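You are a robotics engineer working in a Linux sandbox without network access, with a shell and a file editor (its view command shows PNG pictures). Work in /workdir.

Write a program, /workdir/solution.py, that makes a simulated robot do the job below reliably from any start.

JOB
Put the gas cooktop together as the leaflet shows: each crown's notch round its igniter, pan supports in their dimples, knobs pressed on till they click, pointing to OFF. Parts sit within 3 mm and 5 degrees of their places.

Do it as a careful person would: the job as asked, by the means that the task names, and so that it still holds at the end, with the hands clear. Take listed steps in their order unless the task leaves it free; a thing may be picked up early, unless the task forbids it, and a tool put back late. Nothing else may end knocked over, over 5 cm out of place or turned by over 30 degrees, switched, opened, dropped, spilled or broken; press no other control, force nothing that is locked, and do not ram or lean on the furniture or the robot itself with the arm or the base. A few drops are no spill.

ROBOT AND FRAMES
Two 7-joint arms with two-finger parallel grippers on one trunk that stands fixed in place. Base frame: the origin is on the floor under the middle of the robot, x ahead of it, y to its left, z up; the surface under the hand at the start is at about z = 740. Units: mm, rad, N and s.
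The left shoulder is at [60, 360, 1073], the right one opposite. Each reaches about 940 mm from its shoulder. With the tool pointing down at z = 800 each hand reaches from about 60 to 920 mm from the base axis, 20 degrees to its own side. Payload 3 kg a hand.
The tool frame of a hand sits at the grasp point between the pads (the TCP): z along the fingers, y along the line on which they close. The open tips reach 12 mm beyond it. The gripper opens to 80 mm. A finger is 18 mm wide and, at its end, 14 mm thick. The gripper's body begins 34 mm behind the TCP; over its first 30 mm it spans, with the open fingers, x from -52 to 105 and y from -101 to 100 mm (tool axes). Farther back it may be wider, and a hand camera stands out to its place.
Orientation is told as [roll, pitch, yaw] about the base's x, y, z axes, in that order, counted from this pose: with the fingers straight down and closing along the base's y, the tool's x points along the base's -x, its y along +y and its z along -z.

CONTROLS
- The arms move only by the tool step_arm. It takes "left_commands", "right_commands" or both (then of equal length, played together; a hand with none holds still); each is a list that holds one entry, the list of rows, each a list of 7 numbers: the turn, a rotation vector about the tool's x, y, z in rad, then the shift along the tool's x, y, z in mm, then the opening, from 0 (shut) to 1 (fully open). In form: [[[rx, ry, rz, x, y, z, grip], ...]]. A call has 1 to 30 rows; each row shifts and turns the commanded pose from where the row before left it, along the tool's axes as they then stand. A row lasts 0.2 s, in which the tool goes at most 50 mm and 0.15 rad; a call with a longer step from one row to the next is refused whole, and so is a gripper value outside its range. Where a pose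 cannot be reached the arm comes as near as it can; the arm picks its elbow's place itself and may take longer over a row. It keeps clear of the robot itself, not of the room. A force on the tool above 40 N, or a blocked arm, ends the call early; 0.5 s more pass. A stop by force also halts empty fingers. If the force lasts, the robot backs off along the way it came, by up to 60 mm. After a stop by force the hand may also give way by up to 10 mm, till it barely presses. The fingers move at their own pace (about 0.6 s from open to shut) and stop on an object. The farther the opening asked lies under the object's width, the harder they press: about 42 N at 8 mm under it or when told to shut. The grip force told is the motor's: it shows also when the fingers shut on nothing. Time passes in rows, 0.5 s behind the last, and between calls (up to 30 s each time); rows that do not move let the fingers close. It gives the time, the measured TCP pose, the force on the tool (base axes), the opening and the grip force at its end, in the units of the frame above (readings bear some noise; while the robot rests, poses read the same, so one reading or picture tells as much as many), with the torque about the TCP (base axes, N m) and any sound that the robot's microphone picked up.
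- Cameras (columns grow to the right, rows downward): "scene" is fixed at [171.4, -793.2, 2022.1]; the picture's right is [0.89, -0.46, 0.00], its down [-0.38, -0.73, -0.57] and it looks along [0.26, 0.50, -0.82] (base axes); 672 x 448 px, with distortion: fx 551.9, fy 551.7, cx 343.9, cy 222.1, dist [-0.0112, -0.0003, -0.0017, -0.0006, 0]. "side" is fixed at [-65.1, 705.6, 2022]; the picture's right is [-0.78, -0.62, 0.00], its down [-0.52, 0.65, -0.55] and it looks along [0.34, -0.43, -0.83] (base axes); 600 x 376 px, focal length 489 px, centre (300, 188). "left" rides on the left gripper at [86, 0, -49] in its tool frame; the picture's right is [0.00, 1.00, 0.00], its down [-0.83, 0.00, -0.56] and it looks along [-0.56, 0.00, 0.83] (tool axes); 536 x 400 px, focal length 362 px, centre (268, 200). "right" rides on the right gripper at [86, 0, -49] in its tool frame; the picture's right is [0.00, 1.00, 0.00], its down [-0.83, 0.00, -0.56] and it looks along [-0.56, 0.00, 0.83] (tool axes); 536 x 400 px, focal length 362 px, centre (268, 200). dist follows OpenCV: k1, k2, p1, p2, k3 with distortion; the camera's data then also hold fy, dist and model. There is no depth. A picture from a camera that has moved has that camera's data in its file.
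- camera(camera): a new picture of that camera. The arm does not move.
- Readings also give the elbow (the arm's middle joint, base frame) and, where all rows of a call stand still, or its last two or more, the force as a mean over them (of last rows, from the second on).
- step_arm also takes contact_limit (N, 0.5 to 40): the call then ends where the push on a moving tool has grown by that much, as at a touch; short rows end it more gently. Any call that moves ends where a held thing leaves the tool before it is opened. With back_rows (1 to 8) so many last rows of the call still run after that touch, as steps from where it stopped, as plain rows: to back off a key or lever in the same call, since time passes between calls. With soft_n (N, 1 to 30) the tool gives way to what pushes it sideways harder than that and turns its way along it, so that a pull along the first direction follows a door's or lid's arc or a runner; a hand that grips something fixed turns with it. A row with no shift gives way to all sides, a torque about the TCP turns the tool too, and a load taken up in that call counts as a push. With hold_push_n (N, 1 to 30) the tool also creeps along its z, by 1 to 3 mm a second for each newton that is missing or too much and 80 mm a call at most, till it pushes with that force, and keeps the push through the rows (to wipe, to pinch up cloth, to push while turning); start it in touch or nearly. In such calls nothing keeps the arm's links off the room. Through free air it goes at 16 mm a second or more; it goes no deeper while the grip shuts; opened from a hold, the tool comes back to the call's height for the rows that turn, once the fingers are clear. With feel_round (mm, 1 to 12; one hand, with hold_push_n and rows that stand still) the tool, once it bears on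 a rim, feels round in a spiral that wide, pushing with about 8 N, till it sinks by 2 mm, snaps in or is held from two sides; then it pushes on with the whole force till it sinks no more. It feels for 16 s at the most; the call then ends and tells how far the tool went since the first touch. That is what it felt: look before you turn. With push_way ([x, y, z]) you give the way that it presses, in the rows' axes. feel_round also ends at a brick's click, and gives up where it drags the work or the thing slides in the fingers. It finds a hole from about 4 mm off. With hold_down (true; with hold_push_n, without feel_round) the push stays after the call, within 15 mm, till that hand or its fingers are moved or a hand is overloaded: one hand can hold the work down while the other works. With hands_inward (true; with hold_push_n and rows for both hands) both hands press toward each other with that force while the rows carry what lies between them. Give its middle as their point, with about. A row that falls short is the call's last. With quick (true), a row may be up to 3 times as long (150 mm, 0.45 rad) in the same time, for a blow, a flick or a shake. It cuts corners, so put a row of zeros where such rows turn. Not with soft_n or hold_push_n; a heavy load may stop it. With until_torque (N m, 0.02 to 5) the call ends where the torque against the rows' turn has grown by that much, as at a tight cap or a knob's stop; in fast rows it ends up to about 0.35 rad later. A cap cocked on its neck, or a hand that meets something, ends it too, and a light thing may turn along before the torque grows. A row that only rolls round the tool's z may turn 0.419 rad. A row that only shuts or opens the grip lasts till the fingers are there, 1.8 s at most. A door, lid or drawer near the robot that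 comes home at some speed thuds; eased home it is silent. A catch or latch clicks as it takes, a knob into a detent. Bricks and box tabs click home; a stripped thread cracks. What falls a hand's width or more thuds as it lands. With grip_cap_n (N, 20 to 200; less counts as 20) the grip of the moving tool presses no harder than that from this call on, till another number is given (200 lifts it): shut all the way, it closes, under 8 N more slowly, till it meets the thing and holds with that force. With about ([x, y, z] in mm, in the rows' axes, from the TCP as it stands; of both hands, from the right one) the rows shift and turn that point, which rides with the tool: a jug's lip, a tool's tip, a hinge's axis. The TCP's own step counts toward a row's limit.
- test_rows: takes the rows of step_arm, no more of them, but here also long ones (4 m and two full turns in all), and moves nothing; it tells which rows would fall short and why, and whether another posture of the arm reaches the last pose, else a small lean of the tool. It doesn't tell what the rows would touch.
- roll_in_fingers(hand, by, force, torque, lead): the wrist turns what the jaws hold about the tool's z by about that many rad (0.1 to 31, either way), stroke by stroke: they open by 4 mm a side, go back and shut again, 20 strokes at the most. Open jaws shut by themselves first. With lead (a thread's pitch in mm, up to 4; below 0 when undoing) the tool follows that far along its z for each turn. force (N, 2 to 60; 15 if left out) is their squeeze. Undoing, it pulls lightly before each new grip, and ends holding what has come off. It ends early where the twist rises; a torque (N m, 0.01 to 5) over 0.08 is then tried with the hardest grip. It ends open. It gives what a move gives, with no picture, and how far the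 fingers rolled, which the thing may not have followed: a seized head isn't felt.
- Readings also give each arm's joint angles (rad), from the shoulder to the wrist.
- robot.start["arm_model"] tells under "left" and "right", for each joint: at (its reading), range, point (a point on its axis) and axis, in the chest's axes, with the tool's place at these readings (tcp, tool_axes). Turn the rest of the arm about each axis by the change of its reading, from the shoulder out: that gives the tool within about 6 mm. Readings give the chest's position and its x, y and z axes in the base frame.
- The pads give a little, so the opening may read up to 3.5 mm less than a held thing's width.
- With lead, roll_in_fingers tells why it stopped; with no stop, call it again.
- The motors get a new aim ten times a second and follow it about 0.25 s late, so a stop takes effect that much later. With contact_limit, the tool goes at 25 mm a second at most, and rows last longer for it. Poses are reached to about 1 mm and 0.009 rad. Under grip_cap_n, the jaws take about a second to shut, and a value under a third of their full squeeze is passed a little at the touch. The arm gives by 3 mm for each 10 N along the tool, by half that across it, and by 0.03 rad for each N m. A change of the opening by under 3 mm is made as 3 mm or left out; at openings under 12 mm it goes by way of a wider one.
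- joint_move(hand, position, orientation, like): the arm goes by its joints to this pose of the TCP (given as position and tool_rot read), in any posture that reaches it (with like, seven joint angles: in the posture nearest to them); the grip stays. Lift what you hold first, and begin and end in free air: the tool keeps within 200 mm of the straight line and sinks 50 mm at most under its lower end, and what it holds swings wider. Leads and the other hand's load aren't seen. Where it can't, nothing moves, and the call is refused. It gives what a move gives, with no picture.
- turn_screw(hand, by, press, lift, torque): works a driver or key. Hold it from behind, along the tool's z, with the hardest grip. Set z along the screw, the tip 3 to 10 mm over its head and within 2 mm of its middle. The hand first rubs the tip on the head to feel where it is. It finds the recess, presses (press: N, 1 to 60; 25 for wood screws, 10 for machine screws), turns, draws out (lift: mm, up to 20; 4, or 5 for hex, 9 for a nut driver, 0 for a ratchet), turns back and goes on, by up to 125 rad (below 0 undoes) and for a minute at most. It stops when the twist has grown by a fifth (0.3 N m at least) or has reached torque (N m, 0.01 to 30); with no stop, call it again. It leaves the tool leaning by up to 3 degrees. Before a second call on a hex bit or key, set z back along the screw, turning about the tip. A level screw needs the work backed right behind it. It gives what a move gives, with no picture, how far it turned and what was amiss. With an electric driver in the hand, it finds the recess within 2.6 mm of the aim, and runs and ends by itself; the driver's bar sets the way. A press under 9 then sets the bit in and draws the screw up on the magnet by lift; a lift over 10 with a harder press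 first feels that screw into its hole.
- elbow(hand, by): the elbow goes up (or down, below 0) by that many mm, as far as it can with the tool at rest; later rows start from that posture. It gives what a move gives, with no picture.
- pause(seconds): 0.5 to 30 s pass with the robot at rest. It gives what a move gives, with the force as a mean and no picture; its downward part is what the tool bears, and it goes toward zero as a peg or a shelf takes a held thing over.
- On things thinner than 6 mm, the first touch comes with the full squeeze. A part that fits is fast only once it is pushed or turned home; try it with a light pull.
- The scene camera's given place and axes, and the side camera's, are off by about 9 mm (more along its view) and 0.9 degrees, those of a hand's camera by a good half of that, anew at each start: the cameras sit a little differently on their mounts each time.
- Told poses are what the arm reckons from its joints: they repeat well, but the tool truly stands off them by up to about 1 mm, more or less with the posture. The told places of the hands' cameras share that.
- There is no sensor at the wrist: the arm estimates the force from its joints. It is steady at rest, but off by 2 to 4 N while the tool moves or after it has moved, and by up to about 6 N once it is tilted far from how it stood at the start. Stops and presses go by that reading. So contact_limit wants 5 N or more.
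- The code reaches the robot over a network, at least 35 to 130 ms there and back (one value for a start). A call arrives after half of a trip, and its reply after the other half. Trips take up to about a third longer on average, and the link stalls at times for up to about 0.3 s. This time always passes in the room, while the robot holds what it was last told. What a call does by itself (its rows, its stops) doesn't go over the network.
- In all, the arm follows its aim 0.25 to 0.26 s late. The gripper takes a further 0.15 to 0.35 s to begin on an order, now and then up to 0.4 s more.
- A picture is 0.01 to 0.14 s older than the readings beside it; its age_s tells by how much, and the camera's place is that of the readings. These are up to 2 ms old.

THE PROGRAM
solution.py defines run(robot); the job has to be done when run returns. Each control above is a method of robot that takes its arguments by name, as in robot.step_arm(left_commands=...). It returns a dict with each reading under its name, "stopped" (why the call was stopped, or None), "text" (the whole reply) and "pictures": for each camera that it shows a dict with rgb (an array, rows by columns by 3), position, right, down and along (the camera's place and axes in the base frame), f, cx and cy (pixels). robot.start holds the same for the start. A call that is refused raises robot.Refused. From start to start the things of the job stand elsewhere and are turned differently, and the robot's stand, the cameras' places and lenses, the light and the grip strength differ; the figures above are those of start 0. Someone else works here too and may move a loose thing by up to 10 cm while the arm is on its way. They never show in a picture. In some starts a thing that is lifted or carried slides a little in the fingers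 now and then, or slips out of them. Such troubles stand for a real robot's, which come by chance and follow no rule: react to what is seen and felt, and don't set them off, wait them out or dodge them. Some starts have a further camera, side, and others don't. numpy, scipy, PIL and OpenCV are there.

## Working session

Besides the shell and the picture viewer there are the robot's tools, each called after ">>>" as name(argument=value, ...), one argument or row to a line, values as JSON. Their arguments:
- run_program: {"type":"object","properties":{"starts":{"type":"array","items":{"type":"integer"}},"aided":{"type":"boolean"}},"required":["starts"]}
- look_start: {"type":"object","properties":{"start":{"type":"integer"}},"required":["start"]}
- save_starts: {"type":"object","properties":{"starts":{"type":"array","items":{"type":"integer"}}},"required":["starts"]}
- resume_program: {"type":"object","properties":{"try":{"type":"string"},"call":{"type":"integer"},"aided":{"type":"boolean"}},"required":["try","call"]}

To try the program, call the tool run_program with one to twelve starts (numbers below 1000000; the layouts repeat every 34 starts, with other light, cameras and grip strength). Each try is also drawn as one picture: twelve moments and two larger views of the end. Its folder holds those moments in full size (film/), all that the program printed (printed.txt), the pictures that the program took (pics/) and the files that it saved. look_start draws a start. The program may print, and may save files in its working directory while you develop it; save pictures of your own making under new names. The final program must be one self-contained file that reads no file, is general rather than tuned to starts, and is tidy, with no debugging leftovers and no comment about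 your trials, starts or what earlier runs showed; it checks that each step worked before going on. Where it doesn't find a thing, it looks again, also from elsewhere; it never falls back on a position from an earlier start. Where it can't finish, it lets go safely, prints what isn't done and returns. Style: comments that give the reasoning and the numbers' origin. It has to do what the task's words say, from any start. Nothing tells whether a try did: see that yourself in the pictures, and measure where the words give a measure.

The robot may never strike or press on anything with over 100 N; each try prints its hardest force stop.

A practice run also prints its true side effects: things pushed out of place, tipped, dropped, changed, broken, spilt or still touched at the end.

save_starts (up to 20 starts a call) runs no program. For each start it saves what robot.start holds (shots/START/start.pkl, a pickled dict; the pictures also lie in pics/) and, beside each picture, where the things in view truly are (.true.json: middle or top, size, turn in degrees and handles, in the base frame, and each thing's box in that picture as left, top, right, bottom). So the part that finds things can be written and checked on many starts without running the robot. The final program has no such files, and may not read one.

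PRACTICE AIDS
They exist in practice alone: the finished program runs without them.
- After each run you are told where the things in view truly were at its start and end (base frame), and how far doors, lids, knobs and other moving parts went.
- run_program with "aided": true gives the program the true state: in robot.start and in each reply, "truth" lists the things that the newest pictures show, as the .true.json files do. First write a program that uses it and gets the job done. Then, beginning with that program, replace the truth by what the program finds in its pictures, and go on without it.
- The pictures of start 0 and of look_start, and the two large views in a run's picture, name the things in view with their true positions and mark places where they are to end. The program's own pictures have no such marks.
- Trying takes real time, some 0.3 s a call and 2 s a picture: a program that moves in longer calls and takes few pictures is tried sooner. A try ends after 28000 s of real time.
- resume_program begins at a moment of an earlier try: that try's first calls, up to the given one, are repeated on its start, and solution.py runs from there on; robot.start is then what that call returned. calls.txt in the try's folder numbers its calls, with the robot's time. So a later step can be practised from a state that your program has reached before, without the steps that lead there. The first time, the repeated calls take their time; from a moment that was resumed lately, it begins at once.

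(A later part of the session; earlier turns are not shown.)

```bash
cd /workdir && sed -n 70,290p src/60_job.py
```

```text
        one, other = self.scene.cooktop.p[1] + np.array((-90, -430) if arm.side == "right" else (250, 560))
        for x, y, tilt in ((400, one, 5), (400, other, 5), (590, other, 20), (590, one, 20)):
            yield self.look_from(arm, x + shift[0], y + shift[1], tilt)

    def look_at(self, arm, aim, height, twist):
        """A close view from an upright hand at this height over the aim, with its wrist turned (degrees)."""
        yaw = arm.middle_yaw(aim) - arm.outward * np.radians(twist)
        ahead = (height - CAMERA_IN_TOOL.p[2]) * np.tan(CAMERA_TILT) - CAMERA_IN_TOOL.p[0]
        self.travel(arm, arm.drawn_in(stance(aim + height * UP - ahead * heading(yaw), yaw)))
        return arm.look()

    def calibrate(self, arm, views):
        aim = self.scene.cooktop((0, -50, 0) if arm.side == "right" else (0, 170, 0))
        views = views + [self.look_at(arm, aim, *how) for how in ((190, -60), (110, -80), (60, 0), (110, 80))]
        arm.mount, fit = calibrate(views, arm.mount, self.scene.cooktop)
        if fit.match < 0.4:
            raise Setback(f"the {arm.side} camera's pictures of the plate don't agree")
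        self.scene.cooktop = Pose.level(*fit.pose.p[:2], PLATE_Z, fit.pose.yaw)

    def survey(self):
        for (x, tilt), arm in product(((400, 5), (560, 15), (300, 10)), self.arms):
            fit = find_cooktop(self.look_from(arm, x, 300 if arm.side == "left" else -100, tilt))
            if fit:
                self.scene = Scene(Pose.level(*fit.pose.p[:2], PLATE_Z, fit.pose.yaw))
                break
        else:
            raise Setback("the cooktop wasn't found")
        views = []
        for arm in sorted(self.arms, key=lambda other: other is not arm):
            views += self.overview(arm)
            self.calibrate(arm, views[-4:])
        fit = find_leaflet(views[2:4] + views[6:], self.scene.cooktop)
        self.leaflet_home = self.scene.leaflet = fit.pose if fit else self.look_for_leaflet()
        self.scene.take_in([part for view, kind in product(views, [*ROUND_KINDS, SUPPORT])
                            for part in self.scene.sightings(view, kind, view.aim(TABLE_Z), 420)])

    def look_for_leaflet(self):
        middle = self.scene.cooktop.p[1] + 70
        for x, tilt in ((540, 20), (460, 30)):
            views = [self.look_from(arm, x, middle + 170 * arm.outward, tilt) for arm in self.arms]
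            fit = find_leaflet(views, self.scene.cooktop)
            if fit:
                return fit.pose
        return None

    def views_round(self, point):
        """Views down on a point from several sides, first by the nearer hand."""
        arms = sorted(self.arms, key=lambda arm: np.linalg.norm(point - arm.shoulder)
                      + 0.2 * np.linalg.norm(point - arm.at[:3]))
        # The steep view sees behind the slab; in the slanting one, less light glares on black tops.
        for arm, (back, side) in product(arms, ((130, -50), (50, 50), (90, 0))):
            yaw = arm.bearing(point)
            aim = np.r_[point[:2], TABLE_Z] + side * heading(yaw + np.pi / 2)
            try:
                # From this height the camera takes in 15 cm or more all round.
                self.travel(arm, self.scene.lifted_clear(arm, arm.outlook(aim, 360.0, back, yaw)))
            except NoWay:
                continue
            arm.set_jaws(FULL_OPENING)
            yield arm.look()

    def look_round(self, kind, point):
        """Look for a part that has fallen or been moved near this point."""
        views = list(islice(self.views_round(point), 2))
        if kind not in self.fallen:
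            return self.scene.take_in([part for view in views
                                       for part in self.scene.sightings(view, kind, point, 220)])
        # It may have come to rest on a cup or on other parts.  Chance matches stay under 0.55,
        # and nothing is mistaken for a support; a poorer match is tried when searching is in vain.
        least = 0.4 if kind is SUPPORT else max(0.62 - 0.06 * self.searches, 0.45)
        for lift in (0.0, 14.0, 30.0):
            if views and self.scene.lacks(kind):
                strays = self.scene.strays(views, kind, point, 220, lift)
                self.scene.take_in([part for part in strays if part.match > least])

    def look_anew(self, part):
        self.scene.loose.remove(part)
        self.look_round(part.kind, part.middle)
        for other in self.scene.known(part.kind):
            other.found_again |= np.linalg.norm(other.middle - part.middle) < 5

    def search(self, kind):
        """Look over the table again, each time from somewhat other places."""
        self.fallen.add(kind)
        shift = 50 * heading(2.4 * self.searches)
        for arm in sorted(self.arms, key=lambda arm: -apart(arm.at, self.parking(arm))):
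            hunches = [part for view in self.overview(arm, shift)
                       for part in self.scene.strays([view], kind, view.aim(TABLE_Z), 420)]
            for part in sorted(hunches, key=lambda part: -part.match)[:3]:
                self.look_round(kind, part.middle)
                if not self.scene.lacks(kind):
                    return
        self.searches += 1

    # ------------------------------------------------------------------------ taking a part

    @staticmethod
    def refit(view, part, reach):
        """Fit a loose part anew, within reach (mm) of where it was."""
        level, wide = abs(part.pose.R[2, 2]) > 0.998, part.kind is SUPPORT
        # From a hand that is stretched far out, the table may seem 3 mm lower; a wide part shows that.
        spread = (2 * wide, 0, 0, 0.05 * wide) if level else (1, 0.03, 0.03, 0.08)
        frame = Pose(part.middle, np.eye(3))
        fit = fit_shape([view], part.kind.shape, part.pose, (reach, reach, *spread), reach, frame)
        return Part(part.kind, fit.pose, fit.match * (fit.count >= 20))

    def watch(self, arm, part):
        """Look at the part below the hand; tells whether it lies still, as it was thought to."""
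        kind, view = part.kind, arm.look()
        seen = self.refit(view, part, 6)
        if kind in self.fallen and kind is not SUPPORT:
            # Only from this near do a seal's two faces differ; the right one fits better by 0.04 to 0.2.
            flipped = kind.resting(turn((np.pi, 0, 0)) @ part.pose.R, part.foot)
            other = self.refit(view, Part(kind, flipped), 6)
            seen = other if other.match > seen.match + 0.02 else seen
        # Where a part has gone, the match is under 0.2.  Against the slab's dark side, a black one
        # that is there may match by under 0.5; if it shows even less, another stance has to be tried.
        if seen.match < (0.25 if part.found_again else 0.5):
            if part.found_again:
                arm.refused.append(arm.at)
            self.look_anew(part)
            raise Setback(f"the {kind.name} doesn't show where it was")
        if kind.mark is not None and seen.upright:
            pose, clarity = find_mark(view, kind, seen.pose)
            pose = pose if clarity > 1.5 else seen.pose
            seen.pose = fit_shape([view], kind.marked_shape, pose, (1, 1, 0, 0, 0, 0.05), 1).pose
        moved = np.linalg.norm(seen.middle - part.middle)
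        part.pose = seen.pose
        return moved < 3

    def choose(self, seat):
        """The part for this seat that is easiest to take."""
        parts = self.scene.known(seat.kind)
        if not parts:
            raise Setback(f"no {seat.kind.name} was found")
        # What has fallen onto the cooktop has to go before anything else is set down there.
        parts = [part for part in parts
                 if self.scene.on_slab(part.middle, 0 if part.upright else part.kind.radius)] or parts
        options = [(grip.cost, part) for part in parts
                   for grip in grips(self.arms, part, seat, self.scene)[:1]]
        if options:
            return min(options, key=lambda option: option[0])[1]
        for part in parts:
            if self.make_room(part, seat):
                return part
        for arm in self.arms:
            arm.refused.clear()
        self.fallen.add(seat.kind)
        self.look_anew(parts[0])
        raise Setback(f"no hand can get at the {seat.kind.name}")

    def make_room(self, part, seat):
        """Set a neighbour aside or slide the leaflet, if a hand then gets at the part."""
        scene = self.scene
        neighbours = [(other, scene.empty_seats(other.kind)[0]) for other in scene.loose if other is not part]
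        neighbours += [(other.part, other) for other in scene.seats if other.kind is SUPPORT and other.part]
        for other, its_seat in neighbours:
            if (np.linalg.norm(other.middle - part.middle) < other.kind.radius + 130
                    and grips(self.arms, part, seat, scene.without(other))
                    and grips(self.arms, other, its_seat, scene)):
                if its_seat.part:
                    self.unseat(its_seat)
                self.set_aside(self.take(other, its_seat).arm, its_seat, shun=part.middle)
                return True
        sideways = (60, -60, 100, -100, 45, -45, 30, -30, 0, 150, -150, 220, -220)
        for back, along in product((0, 25, 70), sideways):
            shift = scene.cooktop.R @ (back, along, 0)
            if leaflet_grip(self.arms, scene, shift) and grips(
                    self.arms, part, seat, replace(scene, leaflet=scene.leaflet.shifted(shift))):
                self.slide_leaflet(shift)
                return True
        return False

    def slide_leaflet(self, shift):
        found = leaflet_grip(self.arms, self.scene, shift)
        if not found:
            raise Setback("no hand can slide the leaflet")
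        arm, at = found
        self.travel(arm, backed_off(at, 60))
        arm.set_jaws(50)
        start = arm.at
        if not arm.move(at, pace=5.0, contact_limit=8):
            arm.set_jaws(0)
            arm.move(arm.at + stance(shift, 0), pace=5.0, contact_limit=20)
            arm.set_jaws(50)
            self.scene.leaflet = self.scene.leaflet.shifted((arm.at[:3] - at[:3]) * (1, 1, 0))
            start = backed_off(arm.at, 60)
        arm.go(start, pace=10.0)
        self.scene.leaflet = self.look_for_leaflet() or self.scene.leaflet

    def take(self, part, seat):
        """Close a hand on a part for this seat."""
        still, missed = False, []
        for _ in range(7):
            found = grips(self.arms, part, seat, self.scene)
            if not found:
                break
            grip, relief = found[0], self.scene.relief_round(part.kind, part.middle)
            arm = grip.arm
            hovers = (raised(grip.at, by) for by in (70, 100, 130))
            above = next(at for at in hovers if in_sight(at, part, relief))
            if not still or apart(arm.at, above) > 25:
                self.travel(arm, above)
                arm.set_jaws(gaping(part.kind))
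                still = self.watch(arm, part)
            # If the part is still there after a miss, something may hide it from below: the jaws will tell.
            elif self.close_on(arm, part, grip.at, in_sight(grip.at, part, relief) and not missed):
                return grip
            else:
                still = False
                missed.append(grip)
        for grip in missed:
            grip.arm.refused.append(grip.at)
        self.fallen.add(part.kind)
        self.look_anew(part)
        raise Setback(f"the {part.kind.name} couldn't be gripped")

    def close_on(self, arm, part, at, visible):
        """Go down round the part and grip it, unless it has been moved meanwhile."""
        top = arm.at[2]
        arm.go(raised(at, top - at[2]))
```

```bash
cd /workdir && cat dev/exp7.py; ls runs | tail -20; grep -n "" runs/051_start388/printed.txt | head -30
```

```text
# resume 048_start337 (call 232) after the support was moved
def _survey(self):
    self.arms[0].mount=np.array([0.26841, -1.68738, 2.109, 0.00184, 0.00131, -0.0023]); self.arms[1].mount=np.array([4.86907, -2.64611, 2.03418, 0.00056, 0.01471, -0.0007])
    sc=self.scene=Scene(Pose.level(454.5,14.5,790,-.0009))
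    self.leaflet_home=sc.leaflet=self.look_for_leaflet()
    for seat in sc.seats[:5]: seat.part=Part(seat.kind,seat.pose(sc.cooktop))
    sc.loose=[Part(SEAL,Pose.level(732,-224,740)),Part(SEAL,Pose.level(759,-377,740)),Part(KNOB,Pose.level(734,-457,740,np.radians(219))),Part(KNOB,Pose.level(513,-317,740,np.radians(43)))]
    self.look_round(SUPPORT,np.array([361,-361,779.]))
Job.survey=_survey
049_start377
049_start378
049_start379
049_start380
049_start381
049_start382
049_start383
050_start337
051_start384
051_start385
051_start386
051_start387
051_start388
051_start389
051_start390
051_start391
051_start392
051_start393
051_start394
051_start395
1:small crown: the small crown doesn't sit right
2:large cap: the large cap doesn't show where it was
3:large cap SLIP
4:small cap: the small cap doesn't go in
5:small cap SLIP
6:small cap: no small cap was found
7:The cooktop is put together.
8:time 931 real 860 cpu 233 calls 609 pics 156
```

```bash
cd /workdir && cat dev/lib.py dev/trace.py; sed -n 1,151p src/10_shapes.py
```

```text
import glob,pickle,os,sys,time
sys.path.insert(0,'/workdir/dev')
from mont import mont
_src=''.join(open(f).read() for f in sorted(glob.glob('/workdir/src/*.py')))
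open(f'/tmp/_all{os.getpid()}.py','w').write(_src); import shutil; shutil.copy(f'/tmp/_all{os.getpid()}.py',f'/workdir/dev/_t{os.getpid()}'); os.replace(f'/workdir/dev/_t{os.getpid()}','/workdir/dev/_all.py'); os.remove(f'/tmp/_all{os.getpid()}.py')
from _all import *
View.rgb=property(lambda v:(v.levels/2)**2/110-6)
TR=pickle.load(open('/workdir/dev/truth.pkl','rb'))
def load(run,pat='v*'): return [pickle.load(open(f,'rb')) for f in sorted(glob.glob(f'/workdir/runs/{run}/{pat}.pkl'))]
def mkview(v,mount=np.zeros(6)): return View(v['pic'],v['p'],v.get('w',80.),mount)
def survey_raw(s): return load(os.path.basename(sorted(glob.glob(f'/workdir/runs/0[01]*_start{s+34}'))[0]),'s[0-3]*')
def overlay(view,shape,pose,z=3,crop=True,gamma=.7,im=None,pad=25):
    pl,px,n,e=outline(view,shape,pose,None)
    if im is None: im=cv2.resize((255*(view.rgb/255)**gamma).astype(np.uint8),None,fx=z,fy=z,interpolation=cv2.INTER_CUBIC)
    for p in px: cv2.circle(im,tuple(int(round(((c+.5)*z-.5)*4)) for c in p),3,(0,255,0),-1,shift=2)
    if crop and len(px):
        a=np.maximum((px.min(0)-pad)*z,0).astype(int); b=((px.max(0)+pad)*z).astype(int); im=im[a[1]:b[1],a[0]:b[0]]
    return np.ascontiguousarray(im[::-1,::-1]) if crop is not None else im
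CK=pickle.load(open('/workdir/dev/ck.pkl','rb'))
KIND={'large burner crown':CROWNS['large'],'small burner crown':CROWNS['small'],'large burner cap':CAPS['large'],'small burner cap':CAPS['small'],'spindle seal':SEAL,'cooktop knob':KNOB,'pan support':SUPPORT}
def survey(s):
    mL,mR,cL,cR=CK[s]
    if s in(2,20): mR=np.zeros(6)
    return [mkview(v,(mL,mR)[k%2]) for k,v in enumerate(survey_raw(s))],Pose.level(*cL.p[:2],790,cL.yaw)
def truth_pose(t):
    return Pose.level(*t['centre'][:2],t['foot_top_z'][0],np.radians(t['yaw']+(90 if 'knob' in t['name'] else -90 if 'crown' in t['name'] else 0)))
def RV(run,n):
    d=pickle.load(open(glob.glob(f'/workdir/runs/{run}*')[0]+'/v%03d.pkl'%n,'rb')); v=View(d['pic'],d['p'],d['w'],d['mount']); v.d=d; return v
BYNAME={k.name:k for k in ROUND_KINDS+[SUPPORT]}
def show(items,cols=4,scale=.75,gamma=.7,out='/workdir/v/m.png'):
    ims=[]
    for it in items:
        v=RV(*it[:2]); im=(255*(v.rgb/255)**gamma).astype(np.uint8)[::-1,::-1].copy(); cv2.putText(im,'%s v%d %s'%(it[0][-7:],it[1],v.d['who']),(5,392),0,.6,(255,255,0),2); ims.append(im)
    mont(ims,out,cols,scale)
import re
def scene_of(run,v):
    d=v.d; sc=Scene(Pose.level(*d['ck'][0],d['ck'][1]))
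    t=open(glob.glob(f'/workdir/runs/{run}*')[0]+'/trace.txt').read(); m=re.search(r'SURVEY leaflet (\[.*?\]) rpy(\[.*?\])',t)
    if m: sc.leaflet=Pose.level(*eval(m[1]),np.radians(eval(m[2])[2]))
    sc.loose=[Part(BYNAME[n],Pose(p,R)) for n,p,R in d['loose']]
    for n,p,R in d['seated']:
        seat=min((s for s in sc.seats if s.kind.name==n),key=lambda s:np.linalg.norm(s.pose(sc.cooktop).p-p)); seat.part=Part(BYNAME[n],Pose(p,R))
    return sc
def rounds(pat):
    out=[]
    for f in sorted(glob.glob(f'/workdir/runs/{pat}*/trace.txt')):
        looks=[]
        for l in open(f):
            m=re.search(r'LOOK v(\d+)',l)
            if m: looks.append(int(m[1]))
            m=re.search(r'ROUND ([a-z ]+) (\[.*?\])',l)
            if m: out.append((f.split('/')[-2],m[1],np.array(eval(m[2])),looks[-2:]))
    return out
def truths(v,kind): return [t for t in v.d['truth'] or [] if KIND.get(t['name']) is kind]
# ---- development tracing (not part of the final program)
import pickle as _pk, time as _t, sys as _sys, traceback as _tb
_LOG=open('trace.txt','w'); _N=[0]; _T=[0.0]; _TRUTH=[None]
def _log(*a): print('%5.0f'%_T[0],*a,file=_LOG,flush=True)
def _r(x,n=1): return np.round(np.asarray(x,float),n).tolist()
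def _pp(P): return '%s rpy%s'%(_r(P.p),_r(Rotation.from_matrix(P.R).as_euler('xyz',degrees=True)))
def _who():
    f=_sys._getframe(2)
    while f and not (isinstance(f.f_locals.get('self'),Job) and f.f_code.co_name not in('find_way','travel','w','<genexpr>','<listcomp>')): f=f.f_back
    return f.f_code.co_name if f else '?'
class _Robot:
    def __init__(s,r): s.r=r; s.start=r.start; s.Refused=r.Refused; s.calls=0
    def step_arm(s,**k):
        r=s.r.step_arm(**k); s.calls+=1; _T[0]=r['time']; side='left' if 'left_commands' in k else 'right'
        o={a:b for a,b in k.items() if 'commands' not in a}
        _log(' #%d'%s.calls,_who(),side[0],len(k[side+'_commands'][0]),o or '',r[side+'_position'],_r(np.degrees(r[side+'_tool_rot'])),'f',r[side+'_force'],'w',r[side+'_gripper_width'],'e',_r(r[side+'_elbow'],0),'q',_r(r[side+'_joint angles'][:4]),r.get('heard',''),(r['stopped'] or '')[:130],*[l[:160] for l in r['text'].split('\n') if 'out of reach' in l])
        return r
    def elbow(s,**k):
        r=s.r.elbow(**k); s.calls+=1; _T[0]=r['time']; side=k['hand']
        _log(' #%d'%s.calls,'ELBOW',side[0],0,r[side+'_position'],_r(np.degrees(r[side+'_tool_rot'])),'f',r[side+'_force'],'w',r[side+'_gripper_width'],'e',_r(r[side+'_elbow'],0),'by %d'%k['by'],_r(r[side+'_joint angles']),(r['stopped'] or '')[:130])
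        return r
    def joint_move(s,**k):
        try: r=s.r.joint_move(**k)
        except s.Refused as e: _log('UNWIND refused',str(e)[:200]); raise
        s.calls+=1; _T[0]=r['time']; side=k['hand']
        _log(' #%d'%s.calls,'UNWIND',side[0],r[side+'_position'],_r(r[side+'_joint angles']),(r['stopped'] or '')[:130])
        return r
    def test_rows(s,**k):
        r=s.r.test_rows(**k); s.calls+=1
        if 'fall short' in r['text']: _log('  test_rows',r['text'][:300])
        return r
    def camera(s,**k):
        r=s.r.camera(**k); s.calls+=1; s.pic=r['pictures'][k['camera']]; _TRUTH[0]=r.get('truth'); return r
    def __getattr__(s,n): return getattr(s.r,n)
_look=Arm.look
def look(self):
    v=_look(self); _N[0]+=1; w=_who(); v.n=_N[0]
    _pk.dump(dict(pic=self.robot.pic,p=self.tool.p,w=self.opening,mount=self.mount,side=self.side,truth=_TRUTH[0],who=w,load=self.load and self.load.kind.name,hold=self.load and (self.hold.p,self.hold.R),
        ck=_JOB[0].scene and (_JOB[0].scene.cooktop.p,_JOB[0].scene.cooktop.yaw),seated=[(p.kind.name,p.pose.p,p.pose.R) for p in _JOB[0].scene.seated] if _JOB[0].scene else [],loose=[(p.kind.name,p.pose.p,p.pose.R) for p in _JOB[0].scene.loose] if _JOB[0].scene else []),open('v%03d.pkl'%_N[0],'wb'))
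    _log(' LOOK v%03d'%_N[0],w); return v
Arm.look=look
_fit=fit_shape
def fit_shape(views,shape,pose,*a,**k):
    f=_fit(views,shape,pose,*a,**k); w=_sys._getframe(1).f_code.co_name
    if w=='<genexpr>': w='refit'
    if not w.startswith('find'): _log('    fit',w,'m%.2f n%d'%(f.match,f.count),'d',_pp(Pose(f.pose.p-pose.p,f.pose.R@pose.R.T)),'->',_r(f.pose.p),_r(np.degrees(f.pose.yaw)))
    return f
def _wrap(name,after):
    fn=getattr(Job,name)
    def w(self,*a,**k):
        r=fn(self,*a,**k); after(self,r,*a); return r
    setattr(Job,name,w)
def _true(kind,p):
    c=[t for t in _TRUTH[0] or [] if kind.family in t['name'] and np.hypot(*(np.array(t['centre'][:2])-p[:2]))<30]
    return [(t['centre'],t['yaw'],t['tilt'],t['foot_top_z']) for t in c]
_wrap('calibrate',lambda s,r,arm,v:_log('CAL',arm.side,_r(arm.mount[:3]),_r(arm.mount[3:],4),_pp(s.scene.cooktop)))
_wrap('survey',lambda s,r:_log('SURVEY leaflet',s.scene.leaflet and _pp(s.scene.leaflet),*['\n      %s %s %.0f m%.2f'%(p.kind.name,_r(p.pose.p[:2],0),np.degrees(p.pose.yaw),p.match) for p in s.scene.loose]))
_wrap('take',lambda s,r,part,seat:_log('TOOK',seat.name,r.arm.side,'c%.1f'%r.cost,_r(r.at[:3]),_r(np.degrees(r.at[3:])),'direct' if r.direct else 'STAGE'))
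_wrap('slide_leaflet',lambda s,r,shift:_log('SLID',_r(shift),_pp(s.scene.leaflet),[(t['centre'],t['yaw'],t['tilt']) for t in _TRUTH[0] or [] if t['name']=='leaflet']))
_wrap('check_hold',lambda s,r,arm,v,least:_log('    hold',_r(arm.hold.p),'part',_pp(v.tool*arm.hold),_true(arm.load.kind,v.tool.p)))
_wrap('inspect',lambda s,r,arm,seat,part:_log('SEATED',seat.name,_true(seat.kind,part.pose.p)))
_wrap('look_round',lambda s,r,k,p:_log('ROUND',k.name,_r(p,0),[(_r(q.middle),_r(np.degrees(q.pose.tilt),0),_r(q.match,2)) for q in s.scene.loose if q.kind is k],[(t['centre'],t['tilt']) for t in _TRUTH[0] or [] if k.family in t['name']]))
_SEEN=set(); _JOB=[None]; _print=print
def run(robot):
    global print
    def print(*a,**k):
        if 'file' in k: return _print(*a,**k)
        _log('PRINT',*a); m=str(a[0]).replace('stopped in row','row').replace('the held thing left the tool','SLIP')
        if 'SLIP' in m: m=m.split(':')[0]+' SLIP'
        if m[-30:] not in _SEEN or 'SLIP' in m: _print(m[:700 if 'Error' in m else 110])
        _SEEN.add(m[-30:])
    t=_t.time(); R=_Robot(robot); _JOB[0]=Job(R)
    try: _JOB[0].run()
    except Exception: print(_tb.format_exc()[-700:])
    _print('time %.0f real %.0f cpu %.0f calls %d pics %d'%(_T[0],_t.time()-t,_t.process_time(),R.calls,_N[0]))
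# ---------------------------------------------------------------------------- shapes

# How a piece's outline shows: the mix of R, G and B that rises on the way out of it.
# Grey metal may be lighter or darker than what is behind it, so any change counts there.
DARK, LIGHT, BRASS, RED, PAPER, ANY = range(6)
EDGE_MIX = np.array([[1 / 3, 1 / 3, 1 / 3], [-1 / 3, -1 / 3, -1 / 3], [-0.3, 0, 1], [-1, 1, 0],
                     [1, 0, -1], [0, 0, 0]])


@dataclass
class Piece:
    """A convex piece of a thing.

    Solid pieces (face 0) merge into one silhouette.  The others are flat marks, which show
    from above (face 1) or from below (face -1).
    """
    points: np.ndarray
    edge: int
    face: int = 0


def lathe(profile, at=(0, 0), sides=48):
    """Points of a body of revolution with these (radius, height) rims."""
    angles = np.arange(sides) * 2 * np.pi / sides
    return np.array([[at[0] + r * np.cos(a), at[1] + r * np.sin(a), z]
                     for r, z in profile for a in angles])


def box(xs, ys, zs):
    return np.array(list(product(xs, ys, zs)), float)


def bar(*spans):
    """Corners of a box whose edges are bevelled by 1 mm."""
    return np.vstack([box(*[np.add(span, (0, 0) if axis == face else (1, -1))
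                            for axis, span in enumerate(spans)]) for face in range(3)])


def quarters(points):
    return [points @ turn(k * np.pi / 2 * UP).T for k in range(4)]


# The cooktop's frame lies on the plate in the middle of the small burner, with x away from
# the robot and y toward the large burner.  The igniters stand on the -x side of their cups
# and the OFF dots on the +x side of their spindles.
BURNERS = {"large": (0.0, 195.0), "small": (0.0, 0.0)}
DISC_RADIUS = {"large": 50.8, "small": 41.8}
SPINDLES = [(55.0, -143.0), (-55.0, -143.0)]
SPINDLE_HEIGHT = 24.4
CUP_HEIGHT = 12.0
FOOT_SPAN = 86.0                # dimples, and the supports' feet, lie this far out in x and y
SLAB = ((-163.0, 163.0), (-208.0, 318.0), (-50.0, -1.0))
# The slab is fixed to the table, which stands in a corner of the room with a carton at its back.
TABLE = ((-220.0, 630.0), (-595.0, 705.0))
CARTON = ((390.0, 630.0), (370.0, 650.0), (-50.0, 52.0))
WALLS = (670.0, 770.0)
FLAME = np.array([[8.2, 0, 0], [-3, 5, 0], [-8.2, 2.5, 0], [-8.2, -2.5, 0], [-3, -5, 0]])

DISCS = [Piece(lathe([(DISC_RADIUS[size], 0)], at), DARK, 1) for size, at in BURNERS.items()]
COOKTOP = DISCS + [Piece(box((-144.6, 144.6), (-189.6, 299.6), (0,)), ANY, 1)]
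for spindle in SPINDLES:
    COOKTOP += [Piece(lathe([(2.9, 0)], np.add(spindle, (25, 0)), 16), DARK, 1),
                Piece(FLAME + (spindle[0], spindle[1] - 28, 0), DARK, 1),
                Piece(lathe([(3, 0), (3, SPINDLE_HEIGHT - 1.2), (1.9, SPINDLE_HEIGHT)], spindle, 16),
                      BRASS)]

# The leaflet is an A3 board that leans back on a prop; its frame lies in the middle of its
# lower edge, with x toward the prop.
LEAFLET_TOP = np.array([152.0, 0.0, 264.0])
LEAFLET_BASE = ((0.0, 197.0), (-212.0, 212.0), (0.0, 3.0))
LEAFLET_PROP = ((140.0, 197.0), (-140.0, 140.0), (0.0, 200.0))
LEAFLET = [Piece(np.array([k * LEAFLET_TOP + (0, y, 0) for k in (0, 1) for y in (-210, 210)]), PAPER)]


@dataclass(eq=False)
class Kind:
    """A kind of loose part.  A crown's notch and a knob's pointer lie on its +x side."""
    name: str
    family: str
    radius: float
    height: float
    top_radius: float
    rim_height: float           # of the middle of the side that the pads bear on
    grip_width: float
    grip_height: float          # of the TCP over the underside, with the tool upright
    seat_height: float          # of the underside over the plate, when the part is home
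    shape: list
    mark: np.ndarray = None     # three sides of the notch or the pointer, on the top

    @property
    def middle(self):
        return self.rim_height * UP

    @cached_property
    def corners(self):
        return np.vstack([piece.points for piece in self.shape])

    def resting(self, axes, point):
        """The pose with these axes whose middle is over the point, and its lowest corner level with it."""
        return Pose(point - axes @ self.middle * (1, 1, 0) - (self.corners @ axes[2]).min() * UP, axes)

    @property
    def marked_shape(self):
        if self.mark is None:
            return self.shape
        return self.shape + [Piece(self.mark, LIGHT if self.family == "knob" else ANY, 1)]


def crown(size, radius, notch_radius, notch_angle):
    # A ring on a neck that goes into the cup; the cap's spigot goes into the recess on top.
    top = radius - 1
    notch = [r * heading(side * notch_angle) + 22 * UP
             for r, side in ((top, 1), (notch_radius, 1), (notch_radius, -1), (top, -1))]
    return Kind(size + " crown", "crown", radius, 22.0, top, 15.0, 2 * radius - 1, 20.5, 3.0,
                [Piece(lathe([(radius, 8.5), (radius, 21), (top, 22)]), ANY),
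                 Piece(lathe([(14, 0), (14, 8.5)]), ANY),
                 Piece(lathe([(16.2, 22)]), ANY, 1),
                 Piece(lathe([(9, 17)]), ANY, 1),
                 Piece(lathe([(12.6, 0)]), ANY, -1),
                 Piece(lathe([(8.8, 0)]), ANY, -1)], np.array(notch))


def cap(size, radius):
    # A slightly domed disc on a spigot.
    return Kind(size + " cap", "cap", radius, 10.0, radius, 7.5, 2 * radius - 1, 15.5, 20.0,
                [Piece(lathe([(radius, 5), (radius, 10), (radius - 3, 11)]), DARK),
                 Piece(lathe([(14, 0), (14, 5)]), DARK)])


CROWNS = {"large": crown("large", 35.0, 26.0, 0.24), "small": crown("small", 26.0, 19.6, 0.32)}
CAPS = {"large": cap("large", 36.0), "small": cap("small", 27.0)}
# A rubber ring whose top has a bevelled edge and whose hole is countersunk underneath.
SEAL = Kind("spindle seal", "seal", 11.9, 9.0, 11.4, 4.5, 22.0, 14.0, 0.0,
            [Piece(lathe([(11.9, 0.2), (11.9, 8), (10.9, 9)]), RED),
             Piece(lathe([(3.4, 9)], sides=24), DARK, 1),
             Piece(lathe([(3.4, 1.2)], sides=24), DARK, -1)])
KNOB = Kind("knob", "knob", 19.0, 26.0, 16.4, 14.0, 33.5, 23.0, 2.0,
            [Piece(lathe([(17, 4), (17, 24.8), (15.8, 26)]), DARK),
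             Piece(lathe([(18.9, 0), (18.9, 3.2), (17, 4.5)]), DARK)],
            np.array([[15.6, 1.8, 26.5], [2, 1.8, 26.5], [2, -1.8, 26.5], [15.6, -1.8, 26.5]]))
# A square frame on four feet; from the middle of each side a post carries a bar that points
# inward and bears the pan.
SUPPORT = Kind("pan support", "support", 128.0, 44.0, 86.0, 39.0, 4.7, 46.5, 0.0,
               [Piece(points, DARK) for one in (bar((83, 89), (-89, 89), (14.6, 22)),
                                                bar((28.4, 87), (-2.5, 2.5), (34.4, 44)),
                                                bar((83.5, 88.5), (-2.5, 2.5), (19, 44)),
                                                lathe([(3, 0), (4.4, 1.5), (4.4, 15.5)], (86, 86), 12))
                for points in quarters(one)])
ROUND_KINDS = [*CROWNS.values(), *CAPS.values(), SEAL, KNOB]
```

```bash
cd /workdir && cat src/20_view.py
```

```text
# ---------------------------------------------------------------------------- pictures

# The hand camera's nominal place in the tool frame; it looks 34 degrees off the fingers.
CAMERA_TILT = np.arctan2(0.5628, 0.8266)
CAMERA_IN_TOOL = Pose(np.array([85.7, 0.0, -49.2]),
                      turn([0, -CAMERA_TILT, 0]) @ turn(np.pi / 2 * UP))


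def finger_pieces(opening):
    """Corners of both fingers in the tool frame: the pad, and the shank that slants outward."""
    inner = opening / 2
    pad = box((-9.5, 9.5), (inner - 1, inner + 15), (-5.5, 12.5))
    shank = np.vstack([box((-10, 10), (inner + 8, inner + 15), (-5,)),
                       box((-12, 12), (inner + 14, inner + 27), (-20, -36))])
    return [points * (1, side, 1) for points in (pad, shank) for side in (1, -1)]


def sample(image, pixels):
    return np.stack([map_coordinates(layer, [pixels[..., 1], pixels[..., 0]], order=1, mode="nearest")
                     for layer in image.transpose(2, 0, 1)], axis=-1)


class View:
    """A picture of a hand camera, with the pose of the tool that it was taken from."""

    def __init__(self, picture, tcp, opening, mount):
        rgb = picture["rgb"].astype(np.float32)
        # The root brings out edges in the hand's shadow, and leaves those in mid-grey as they are.
        self.levels = 2 * np.sqrt(110 * (rgb + 6))
        # Logarithms make contrasts independent of the exposure.  Layers: brightness,
        # red over green, blue over red.
        red, green, blue = np.log(cv2.GaussianBlur(rgb, (0, 0), 0.7) + 8).transpose(2, 0, 1)
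        self.tones = np.dstack([(red + green + blue) / 3, red - green, blue - red])
        self.focal = picture["f"]
        self.centre = np.array([picture["cx"], picture["cy"]]) - 0.5
        # The camera's axes are told with more digits than the tool's.
        axes = np.column_stack([picture["right"], picture["down"], picture["along"]])
        self.tool = Pose(np.array(tcp, float),
                         Rotation.from_matrix(axes).as_matrix() @ CAMERA_IN_TOOL.R.T)
        self.opening = opening
        self.set_mount(mount)

    def set_mount(self, mount):
        """mount: the camera's shift and turn from its nominal place, in its own axes."""
        self.camera = self.tool * CAMERA_IN_TOOL * Pose(mount[:3], turn(mount[3:]))
        self.open = np.zeros(self.levels.shape[:2], np.uint8)
        self.open[3:-3, 3:-3] = 1
        for piece in finger_pieces(self.opening):
            self.cover(self.tool(piece), self.open, margin=4)

    def project(self, points):
        local = (points - self.camera.p) @ self.camera.R
        return self.centre + self.focal * local[..., :2] / np.maximum(local[..., 2:], 1.0)

    def hull(self, points):
        return cv2.convexHull(np.clip(self.project(points), -5000, 5000).astype(np.float32))

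    def cover(self, points, mask, margin=0):
        """Clear the mask where a convex body with these corners shows."""
        hull = np.round(self.hull(points)).astype(np.int32)
        cv2.fillConvexPoly(mask, hull, 0)
        if margin:
            cv2.polylines(mask, [hull], True, 0, 2 * margin)

    def open_except(self, bodies):
        mask = self.open.copy()
        for body in bodies:
            self.cover(body, mask, margin=2)
        return mask

    def shows(self, pixels, mask=None):
        mask = self.open if mask is None else mask
        column, row = np.round(pixels[..., 0]).astype(int), np.round(pixels[..., 1]).astype(int)
        return mask[np.clip(row, 0, mask.shape[0] - 1), np.clip(column, 0, mask.shape[1] - 1)] > 0

    def tones_at(self, points, mask=None):
        """The tones where these points show, NaN where they don't."""
        pixels = self.project(points)
        return np.where(self.shows(pixels, mask)[..., None], sample(self.tones, pixels), np.nan)

    def aim(self, z):
        """The point at this height that shows in the middle of the picture."""
        along = self.camera.R[:, 2]
        return self.camera.p + along * (z - self.camera.p[2]) / along[2]

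    def scale_at(self, point):
        """Millimetres per pixel."""
        return np.linalg.norm(point - self.camera.p) / self.focal


class Grid:
    """A raster over a level rectangle, onto which pictures are laid out as maps."""

    def __init__(self, xs, ys, cell):
        self.cell = cell
        self.x, self.y = np.meshgrid(np.arange(*xs, cell), np.arange(*ys, cell), indexing="ij")

    @staticmethod
    def around(point, reach, cell):
        return Grid((point[0] - reach, point[0] + reach), (point[1] - reach, point[1] + reach), cell)

    def lay_out(self, view, image, z, mask=None):
        """The image on the plane at height z, and where the view shows that plane."""
        pixels = view.project(np.dstack([self.x, self.y, np.full_like(self.x, z, float)]))
        pixels = np.clip(pixels, -9, 9999).astype(np.float32)
        laid = cv2.remap(image, pixels, None, cv2.INTER_LINEAR, borderMode=cv2.BORDER_REPLICATE)
        return laid, view.shows(pixels, mask)

    def peaks(self, score, least, apart, most):
        score = np.nan_to_num(score, nan=-np.inf)
        size = int(2 * apart / self.cell) + 1
        rows, columns = np.nonzero((score == maximum_filter(score, size)) & (score > least))
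        order = np.argsort(-score[rows, columns])[:most]
        return list(zip(rows[order], columns[order]))

    def point(self, cell, z):
        return np.array([self.x[cell], self.y[cell], z])

    def offsets(self, radius):
        """x and y of the cells of a square filter."""
        steps = np.arange(-np.ceil(radius / self.cell), np.ceil(radius / self.cell) + 1) * self.cell
        return np.meshgrid(steps, steps, indexing="ij")

    def ring(self, inner, outer):
        distance = np.hypot(*self.offsets(outer))
        return (distance >= inner) & (distance <= outer)


def mean_under(kernel, image, shown):
    """The weighted mean of the shown cells under the kernel; NaN where most of it isn't shown."""
    kernel = np.float32(kernel / np.abs(kernel).sum())
    total, share = (cv2.filter2D(np.float32(layer), -1, weights, borderType=cv2.BORDER_CONSTANT)
                    for layer, weights in ((image * shown, kernel), (shown, np.abs(kernel))))
    return np.where(share > 0.45, total / np.maximum(share, 0.45), np.nan)


# ---------------------------------------------------------------------------- fitting shapes

def outline(view, shape, pose, mask):
    """Points about 3 pixels apart on a shape's outline: place, pixel, outward normal, edge."""
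    corners = [pose(piece.points) for piece in shape]
    found = []
    for piece, points in zip(shape, corners):
        sight = points - view.camera.p
        if (sight @ view.camera.R[:, 2]).max() < 20 or piece.face * sight[0] @ pose.R[:, 2] > 0:
            continue
        ring = points[cv2.convexHull(view.project(points).astype(np.float32), returnPoints=False)[:, 0]]
        sides = np.roll(ring, -1, axis=0) - ring
        lengths = np.linalg.norm(sides, axis=1)
        ends = np.cumsum(lengths)
        step = max(3 * view.scale_at(ring.mean(axis=0)), ends[-1] / 200)
        along = np.linspace(0, ends[-1], max(int(ends[-1] / step), 10), endpoint=False) + 1e-3
        side = np.searchsorted(ends, along)
        direction = sides[side] / lengths[side, None]
        places = ring[side] + direction * (along - ends[side] + lengths[side])[:, None]
        pixels = view.project(places)
        tangent = view.project(places + 0.1 * direction) - pixels
        normals = tangent[:, ::-1] * (1, -1) / (np.linalg.norm(tangent, axis=1, keepdims=True) + 1e-9)
        keep = view.shows(pixels + 2 * normals, mask) & view.shows(pixels - 2 * normals, mask)
        if not piece.face and keep.any():
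            clear = np.ones_like(view.open)
            for other, other_points in zip(shape, corners):
                if not other.face and other is not piece:
                    view.cover(other_points, clear)
            keep &= view.shows(pixels + 1.5 * normals, clear)
        found.append(np.column_stack([places, pixels, normals, np.full(len(side), piece.edge)])[keep])
    found = np.vstack(found) if found else np.zeros((0, 8))
    return found[:, :3], found[:, 3:5], found[:, 5:7], found[:, 7].astype(int)


@dataclass
class Edges:
    """Edges found across an outline."""
    places: np.ndarray
    pull: np.ndarray            # pixels that the outline moves outward per mm of each axis
    gap: np.ndarray             # pixels from the outline out to the edge
    weight: np.ndarray          # 0 where no edge shows, 1 for a clear one

    def slopes(self, frame):
        """How the outline answers shifts along the frame's axes and turns about them."""
        return np.hstack([self.pull @ frame.R, np.cross(self.places - frame.p, self.pull) @ frame.R])


def find_edges(view, shape, pose, reach, mask=None):
    """The strongest edge within reach (pixels) of each point of the shape's outline."""
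    places, pixels, normals, edge = outline(view, shape, pose, mask)
    offsets = np.arange(-reach - 2, reach + 2.01, 0.5)
    profiles = sample(view.levels, pixels[:, None] + normals[:, None] * offsets[:, None])
    rise = 2 * gaussian_filter1d(profiles, 1.4, axis=1, order=1, mode="nearest")
    strength = np.where((edge == ANY)[:, None], np.sqrt((rise ** 2).mean(axis=2)),
                        np.einsum("nok,nk->no", rise, EDGE_MIX[edge]))
    middle, before, after = strength[:, 1:-1], strength[:, :-2], strength[:, 2:]
    offsets = offsets[1:-1]
    is_peak = (middle >= before) & (middle > after) & (np.abs(offsets) <= reach)
    # Of two like edges the nearer one is the likelier.
    merit = np.where(is_peak, np.maximum(middle, 0), 0) * (1 - 0.5 * (offsets / reach) ** 2).clip(0)
    best = (np.arange(len(merit)), merit.argmax(axis=1))
    bend = np.minimum(before[best] - 2 * middle[best] + after[best], -1e-6)
    gap = offsets[best[1]] + np.clip(0.25 * (before[best] - after[best]) / bend, -0.25, 0.25)
    # Grain gives slopes of 1 to 2 grey levels per pixel.
    weight = np.where(merit[best] > 0, np.clip((middle[best] - 1.5) / 4, 0, 1), 0)
    pull = np.column_stack([((view.project(places + 0.1 * axis) - pixels) * normals).sum(axis=1) / 0.1
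                            for axis in np.eye(3)])
    return Edges(places, pull, gap, weight)


def solve_step(slopes, gap, weight, so_far, spread, tolerance):
    """Least squares that gives up on far edges; the unknowns stay near zero by their spread."""
    step = np.zeros(len(spread))
    scaled = slopes * spread
    for width in (3 * tolerance, 2 * tolerance, tolerance, tolerance):
        miss = gap - slopes @ step
        trust = weight / (1 + (miss / width) ** 2) ** 2
        normal = scaled.T @ (scaled * trust[:, None]) + np.eye(len(spread))
        step = spread * np.linalg.solve(normal, scaled.T @ (trust * gap) - so_far / spread)
    return step


@dataclass
class Fit:
    pose: Pose
    match: float                # share of the visible outline that lies on an edge
    count: int                  # visible points of the outline


def fit_shape(views, shape, pose, spread, reach, frame=None, screens=()):
    """Move a shape onto its edges.

    spread: how far the shifts along and the turns about the frame's axes may be off.
    reach: how far off the outline may be at first, in mm.
    screens: the corners of convex bodies that hide what is behind them.
    """
    frame = frame or Pose(pose.p, np.eye(3))
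    spread = np.maximum(np.array(spread, float), 1e-6)
    reach = max(reach / views[0].scale_at(frame.p), 2.0)
    masks = [view.open_except(screens) for view in views]
    total = np.zeros(6)
    for width in (reach, reach, max(reach / 2, 2), max(reach / 4, 2), 2):
        edges = [find_edges(view, shape, pose.moved(total, frame), width, mask)
                 for view, mask in zip(views, masks)]
        slopes = np.vstack([edge.slopes(frame.shifted(frame.R @ total[:3])) for edge in edges])
        gap, weight = np.hstack([(edge.gap, edge.weight) for edge in edges])
        step = solve_step(slopes, gap, weight, total, spread, max(width / 3, 0.7))
        total += step
    on_edge = weight * (np.abs(gap - slopes @ step) < 1.0)
    return Fit(pose.moved(total, frame), on_edge.sum() / max(len(on_edge), 1), len(on_edge))


def calibrate(views, mount, cooktop):
    """One camera's mount and the cooktop's pose, from views of the plate with the wrist turned.

    The mount is off by several mm and about 0.01 rad.  Each view also gets a small error of
    its own, since the told pose of the tool is off by up to 1 mm with the arm's posture.
    """
    spread = np.r_[[6.0] * 3, [0.012] * 3, 20, 20, 0.5, 1e-6, 1e-6, 0.05,
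                   np.tile([0.4] * 3 + [0.002] * 3, len(views))]
    total = np.r_[mount, np.zeros(len(spread) - 6)]
    frame = Pose(cooktop.p, np.eye(3))
    for shape, reach in ((DISCS, 16), (DISCS, 10), (DISCS, 5), (COOKTOP, 2.5), (COOKTOP, 1), (COOKTOP, 0)):
        rows, gaps, weights = [], [], []
        for k, view in enumerate(views):
            own = slice(12 + 6 * k, 18 + 6 * k)
            view.set_mount(total[:6] + total[own])
            width = max(reach / view.scale_at(cooktop.p), 2.0)
            edges = find_edges(view, shape, cooktop.moved(total[6:12], frame), width)
            slopes = np.zeros((len(edges.gap), len(spread)))
            slopes[:, :6] = slopes[:, own] = -edges.slopes(view.camera)
            slopes[:, 6:12] = edges.slopes(frame)
            rows.append(slopes)
            gaps.append(edges.gap)
            weights.append(edges.weight)
        rows, gaps, weights = np.vstack(rows), np.concatenate(gaps), np.concatenate(weights)
        step = solve_step(rows, gaps, weights, total, spread, max(reach / 2, 0.7))
        total += step
    for view in views:
        view.set_mount(total[:6])
    on_edge = weights * (np.abs(gaps - rows @ step) < 1.0)
    return total[:6], Fit(cooktop.moved(total[6:12], frame), on_edge.mean(), len(on_edge))
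```

```bash
cd /workdir && grep -n "SLIP\|ROUND\|PRINT\|SEATED\|TOOK" runs/051_start388/trace.txt | cut -c1-220 | sed -n 1,60p; cat dev/tq.sh
```

```text
67:   87 TOOK large crown left c2.7 [732.2, 376.2, 760.5] [88.0, 0.0, 0.0] direct
91:  104 SEATED large crown []
107:  123 TOOK small crown right c5.6 [658.7, -231.6, 760.5] [89.2, 0.0, 0.0] direct
137:  149 ROUND small crown [555.0, 15.0, 808.0] [([555.6, 15.1, 807.9], 1.0, 0.78)] []
138:  149 PRINT small crown: the small crown doesn't sit right
153:  165 TOOK small crown right c2.6 [555.4, 14.8, 813.4] [45.1, 0.0, 0.0] direct
172:  178 SEATED small crown []
184:  194 ROUND large cap [733.0, 621.0, 748.0] [([650.2, 566.8, 747.5], 0.0, 1.0)] []
185:  194 PRINT large cap: the large cap doesn't show where it was
199:  207 TOOK large cap left c2.3 [650.2, 566.9, 755.5] [20.0, 0.0, 0.0] direct
201:  210 PRINT large cap: the left arm was stopped: stopped in row 4 (left hand): the held thing left the tool; the commanded pose is now the measured one
209:  218 ROUND large cap [650.0, 567.0, 842.0] [([651.2, 563.5, 747.5], 0.0, 0.99)] []
224:  234 TOOK large cap left c2.3 [651.2, 563.6, 755.5] [20.0, 0.0, 0.0] direct
242:  248 SEATED large cap []
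257:  266 TOOK small cap right c2.4 [748.7, -436.8, 755.5] [20.0, 0.0, 0.0] direct
266:  277 PRINT small cap: the small cap doesn't go in
286:  306 TOOK small cap right c2.4 [710.1, -429.9, 755.5] [-10.0, 0.0, 0.0] direct
288:  312 PRINT small cap: the right arm was stopped: stopped in row 22 (right hand): the held thing left the tool; the commanded pose is now the measured one
296:  320 ROUND small cap [555.0, 15.0, 845.0] [] []
311:  355 ROUND small cap [571.0, 25.0, 817.0] [] []
327:  395 ROUND small cap [607.0, 459.0, 765.0] [] []
334:  420 ROUND small cap [551.0, 44.0, 803.0] [] []
341:  438 ROUND small cap [562.0, 247.0, 803.0] [([558.2, 10.1, 810.6], 178.0, 0.81)] []
355:  464 ROUND small cap [558.0, 10.0, 811.0] [] []
356:  464 PRINT small cap: the small cap doesn't show where it was
380:  512 ROUND small cap [575.0, 532.0, 766.0] [] []
387:  528 ROUND small cap [955.0, 510.0, 754.0] [] []
394:  544 ROUND small cap [550.0, 44.0, 803.0] [] []
395:  544 PRINT small cap: no small cap was found
410:  574 ROUND small cap [550.0, 256.0, 804.0] [([559.1, 9.0, 809.6], 178.0, 0.77)] []
423:  598 ROUND small cap [559.0, 9.0, 810.0] [] []
424:  598 PRINT small cap: the small cap doesn't show where it was
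439:  631 ROUND small cap [538.0, -406.0, 754.0] [] []
447:  653 ROUND small cap [532.0, 176.0, 804.0] [([554.9, 15.0, 817.0], 1.0, 0.74)] []
461:  675 TOOK small cap left c2.9 [555.1, 15.0, 825.0] [-30.1, 0.0, 0.0] direct
475:  686 SEATED small cap []
492:  703 TOOK pan support over the large burner left c5.2 [563.8, 448.4, 786.3] [8.6, 0.0, 0.0] direct
506:  715 SEATED pan support over the large burner []
521:  733 TOOK pan support over the small burner right c5.3 [427.8, -325.5, 786.5] [-0.1, 0.0, 0.0] direct
540:  749 SEATED pan support over the small burner []
553:  763 TOOK far seal right c2.4 [768.2, -367.9, 754.2] [-0.0, 0.0, 0.0] direct
568:  779 SEATED far seal []
581:  791 TOOK near seal right c2.5 [722.8, -280.0, 754.2] [70.0, 0.0, 0.0] direct
596:  807 SEATED near seal []
610:  823 TOOK far knob right c2.6 [648.4, -381.7, 763.0] [29.3, 0.0, 0.0] direct
630:  841 SEATED far knob []
644:  866 TOOK near knob right c24.0 [883.0, -236.0, 762.5] [72.2, 23.0, -8.0] STAGE
663:  894 TOOK near knob right c5.4 [609.4, -280.0, 763.0] [-20.6, 0.0, 0.0] direct
678:  913 SEATED near knob []
698:  931 PRINT The cooktop is put together.
#!/bin/bash
# usage: tq.sh run first last
sed -n "$2,$3p" /workdir/runs/$1*/trace.txt | cut -c1-200 | sed 's/stopped in row \([0-9]*\) (.* hand): the force on the tool changed.*/TOUCH\1/; s/stopped in row \([0-9]*\) (.* hand): the held thing left.*/LEFT\1/; s/contact_limit/cl/; s/, /,/g; s/-0\.0\b/0/g; s/\.0\b//g; s/  */ /g'
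```

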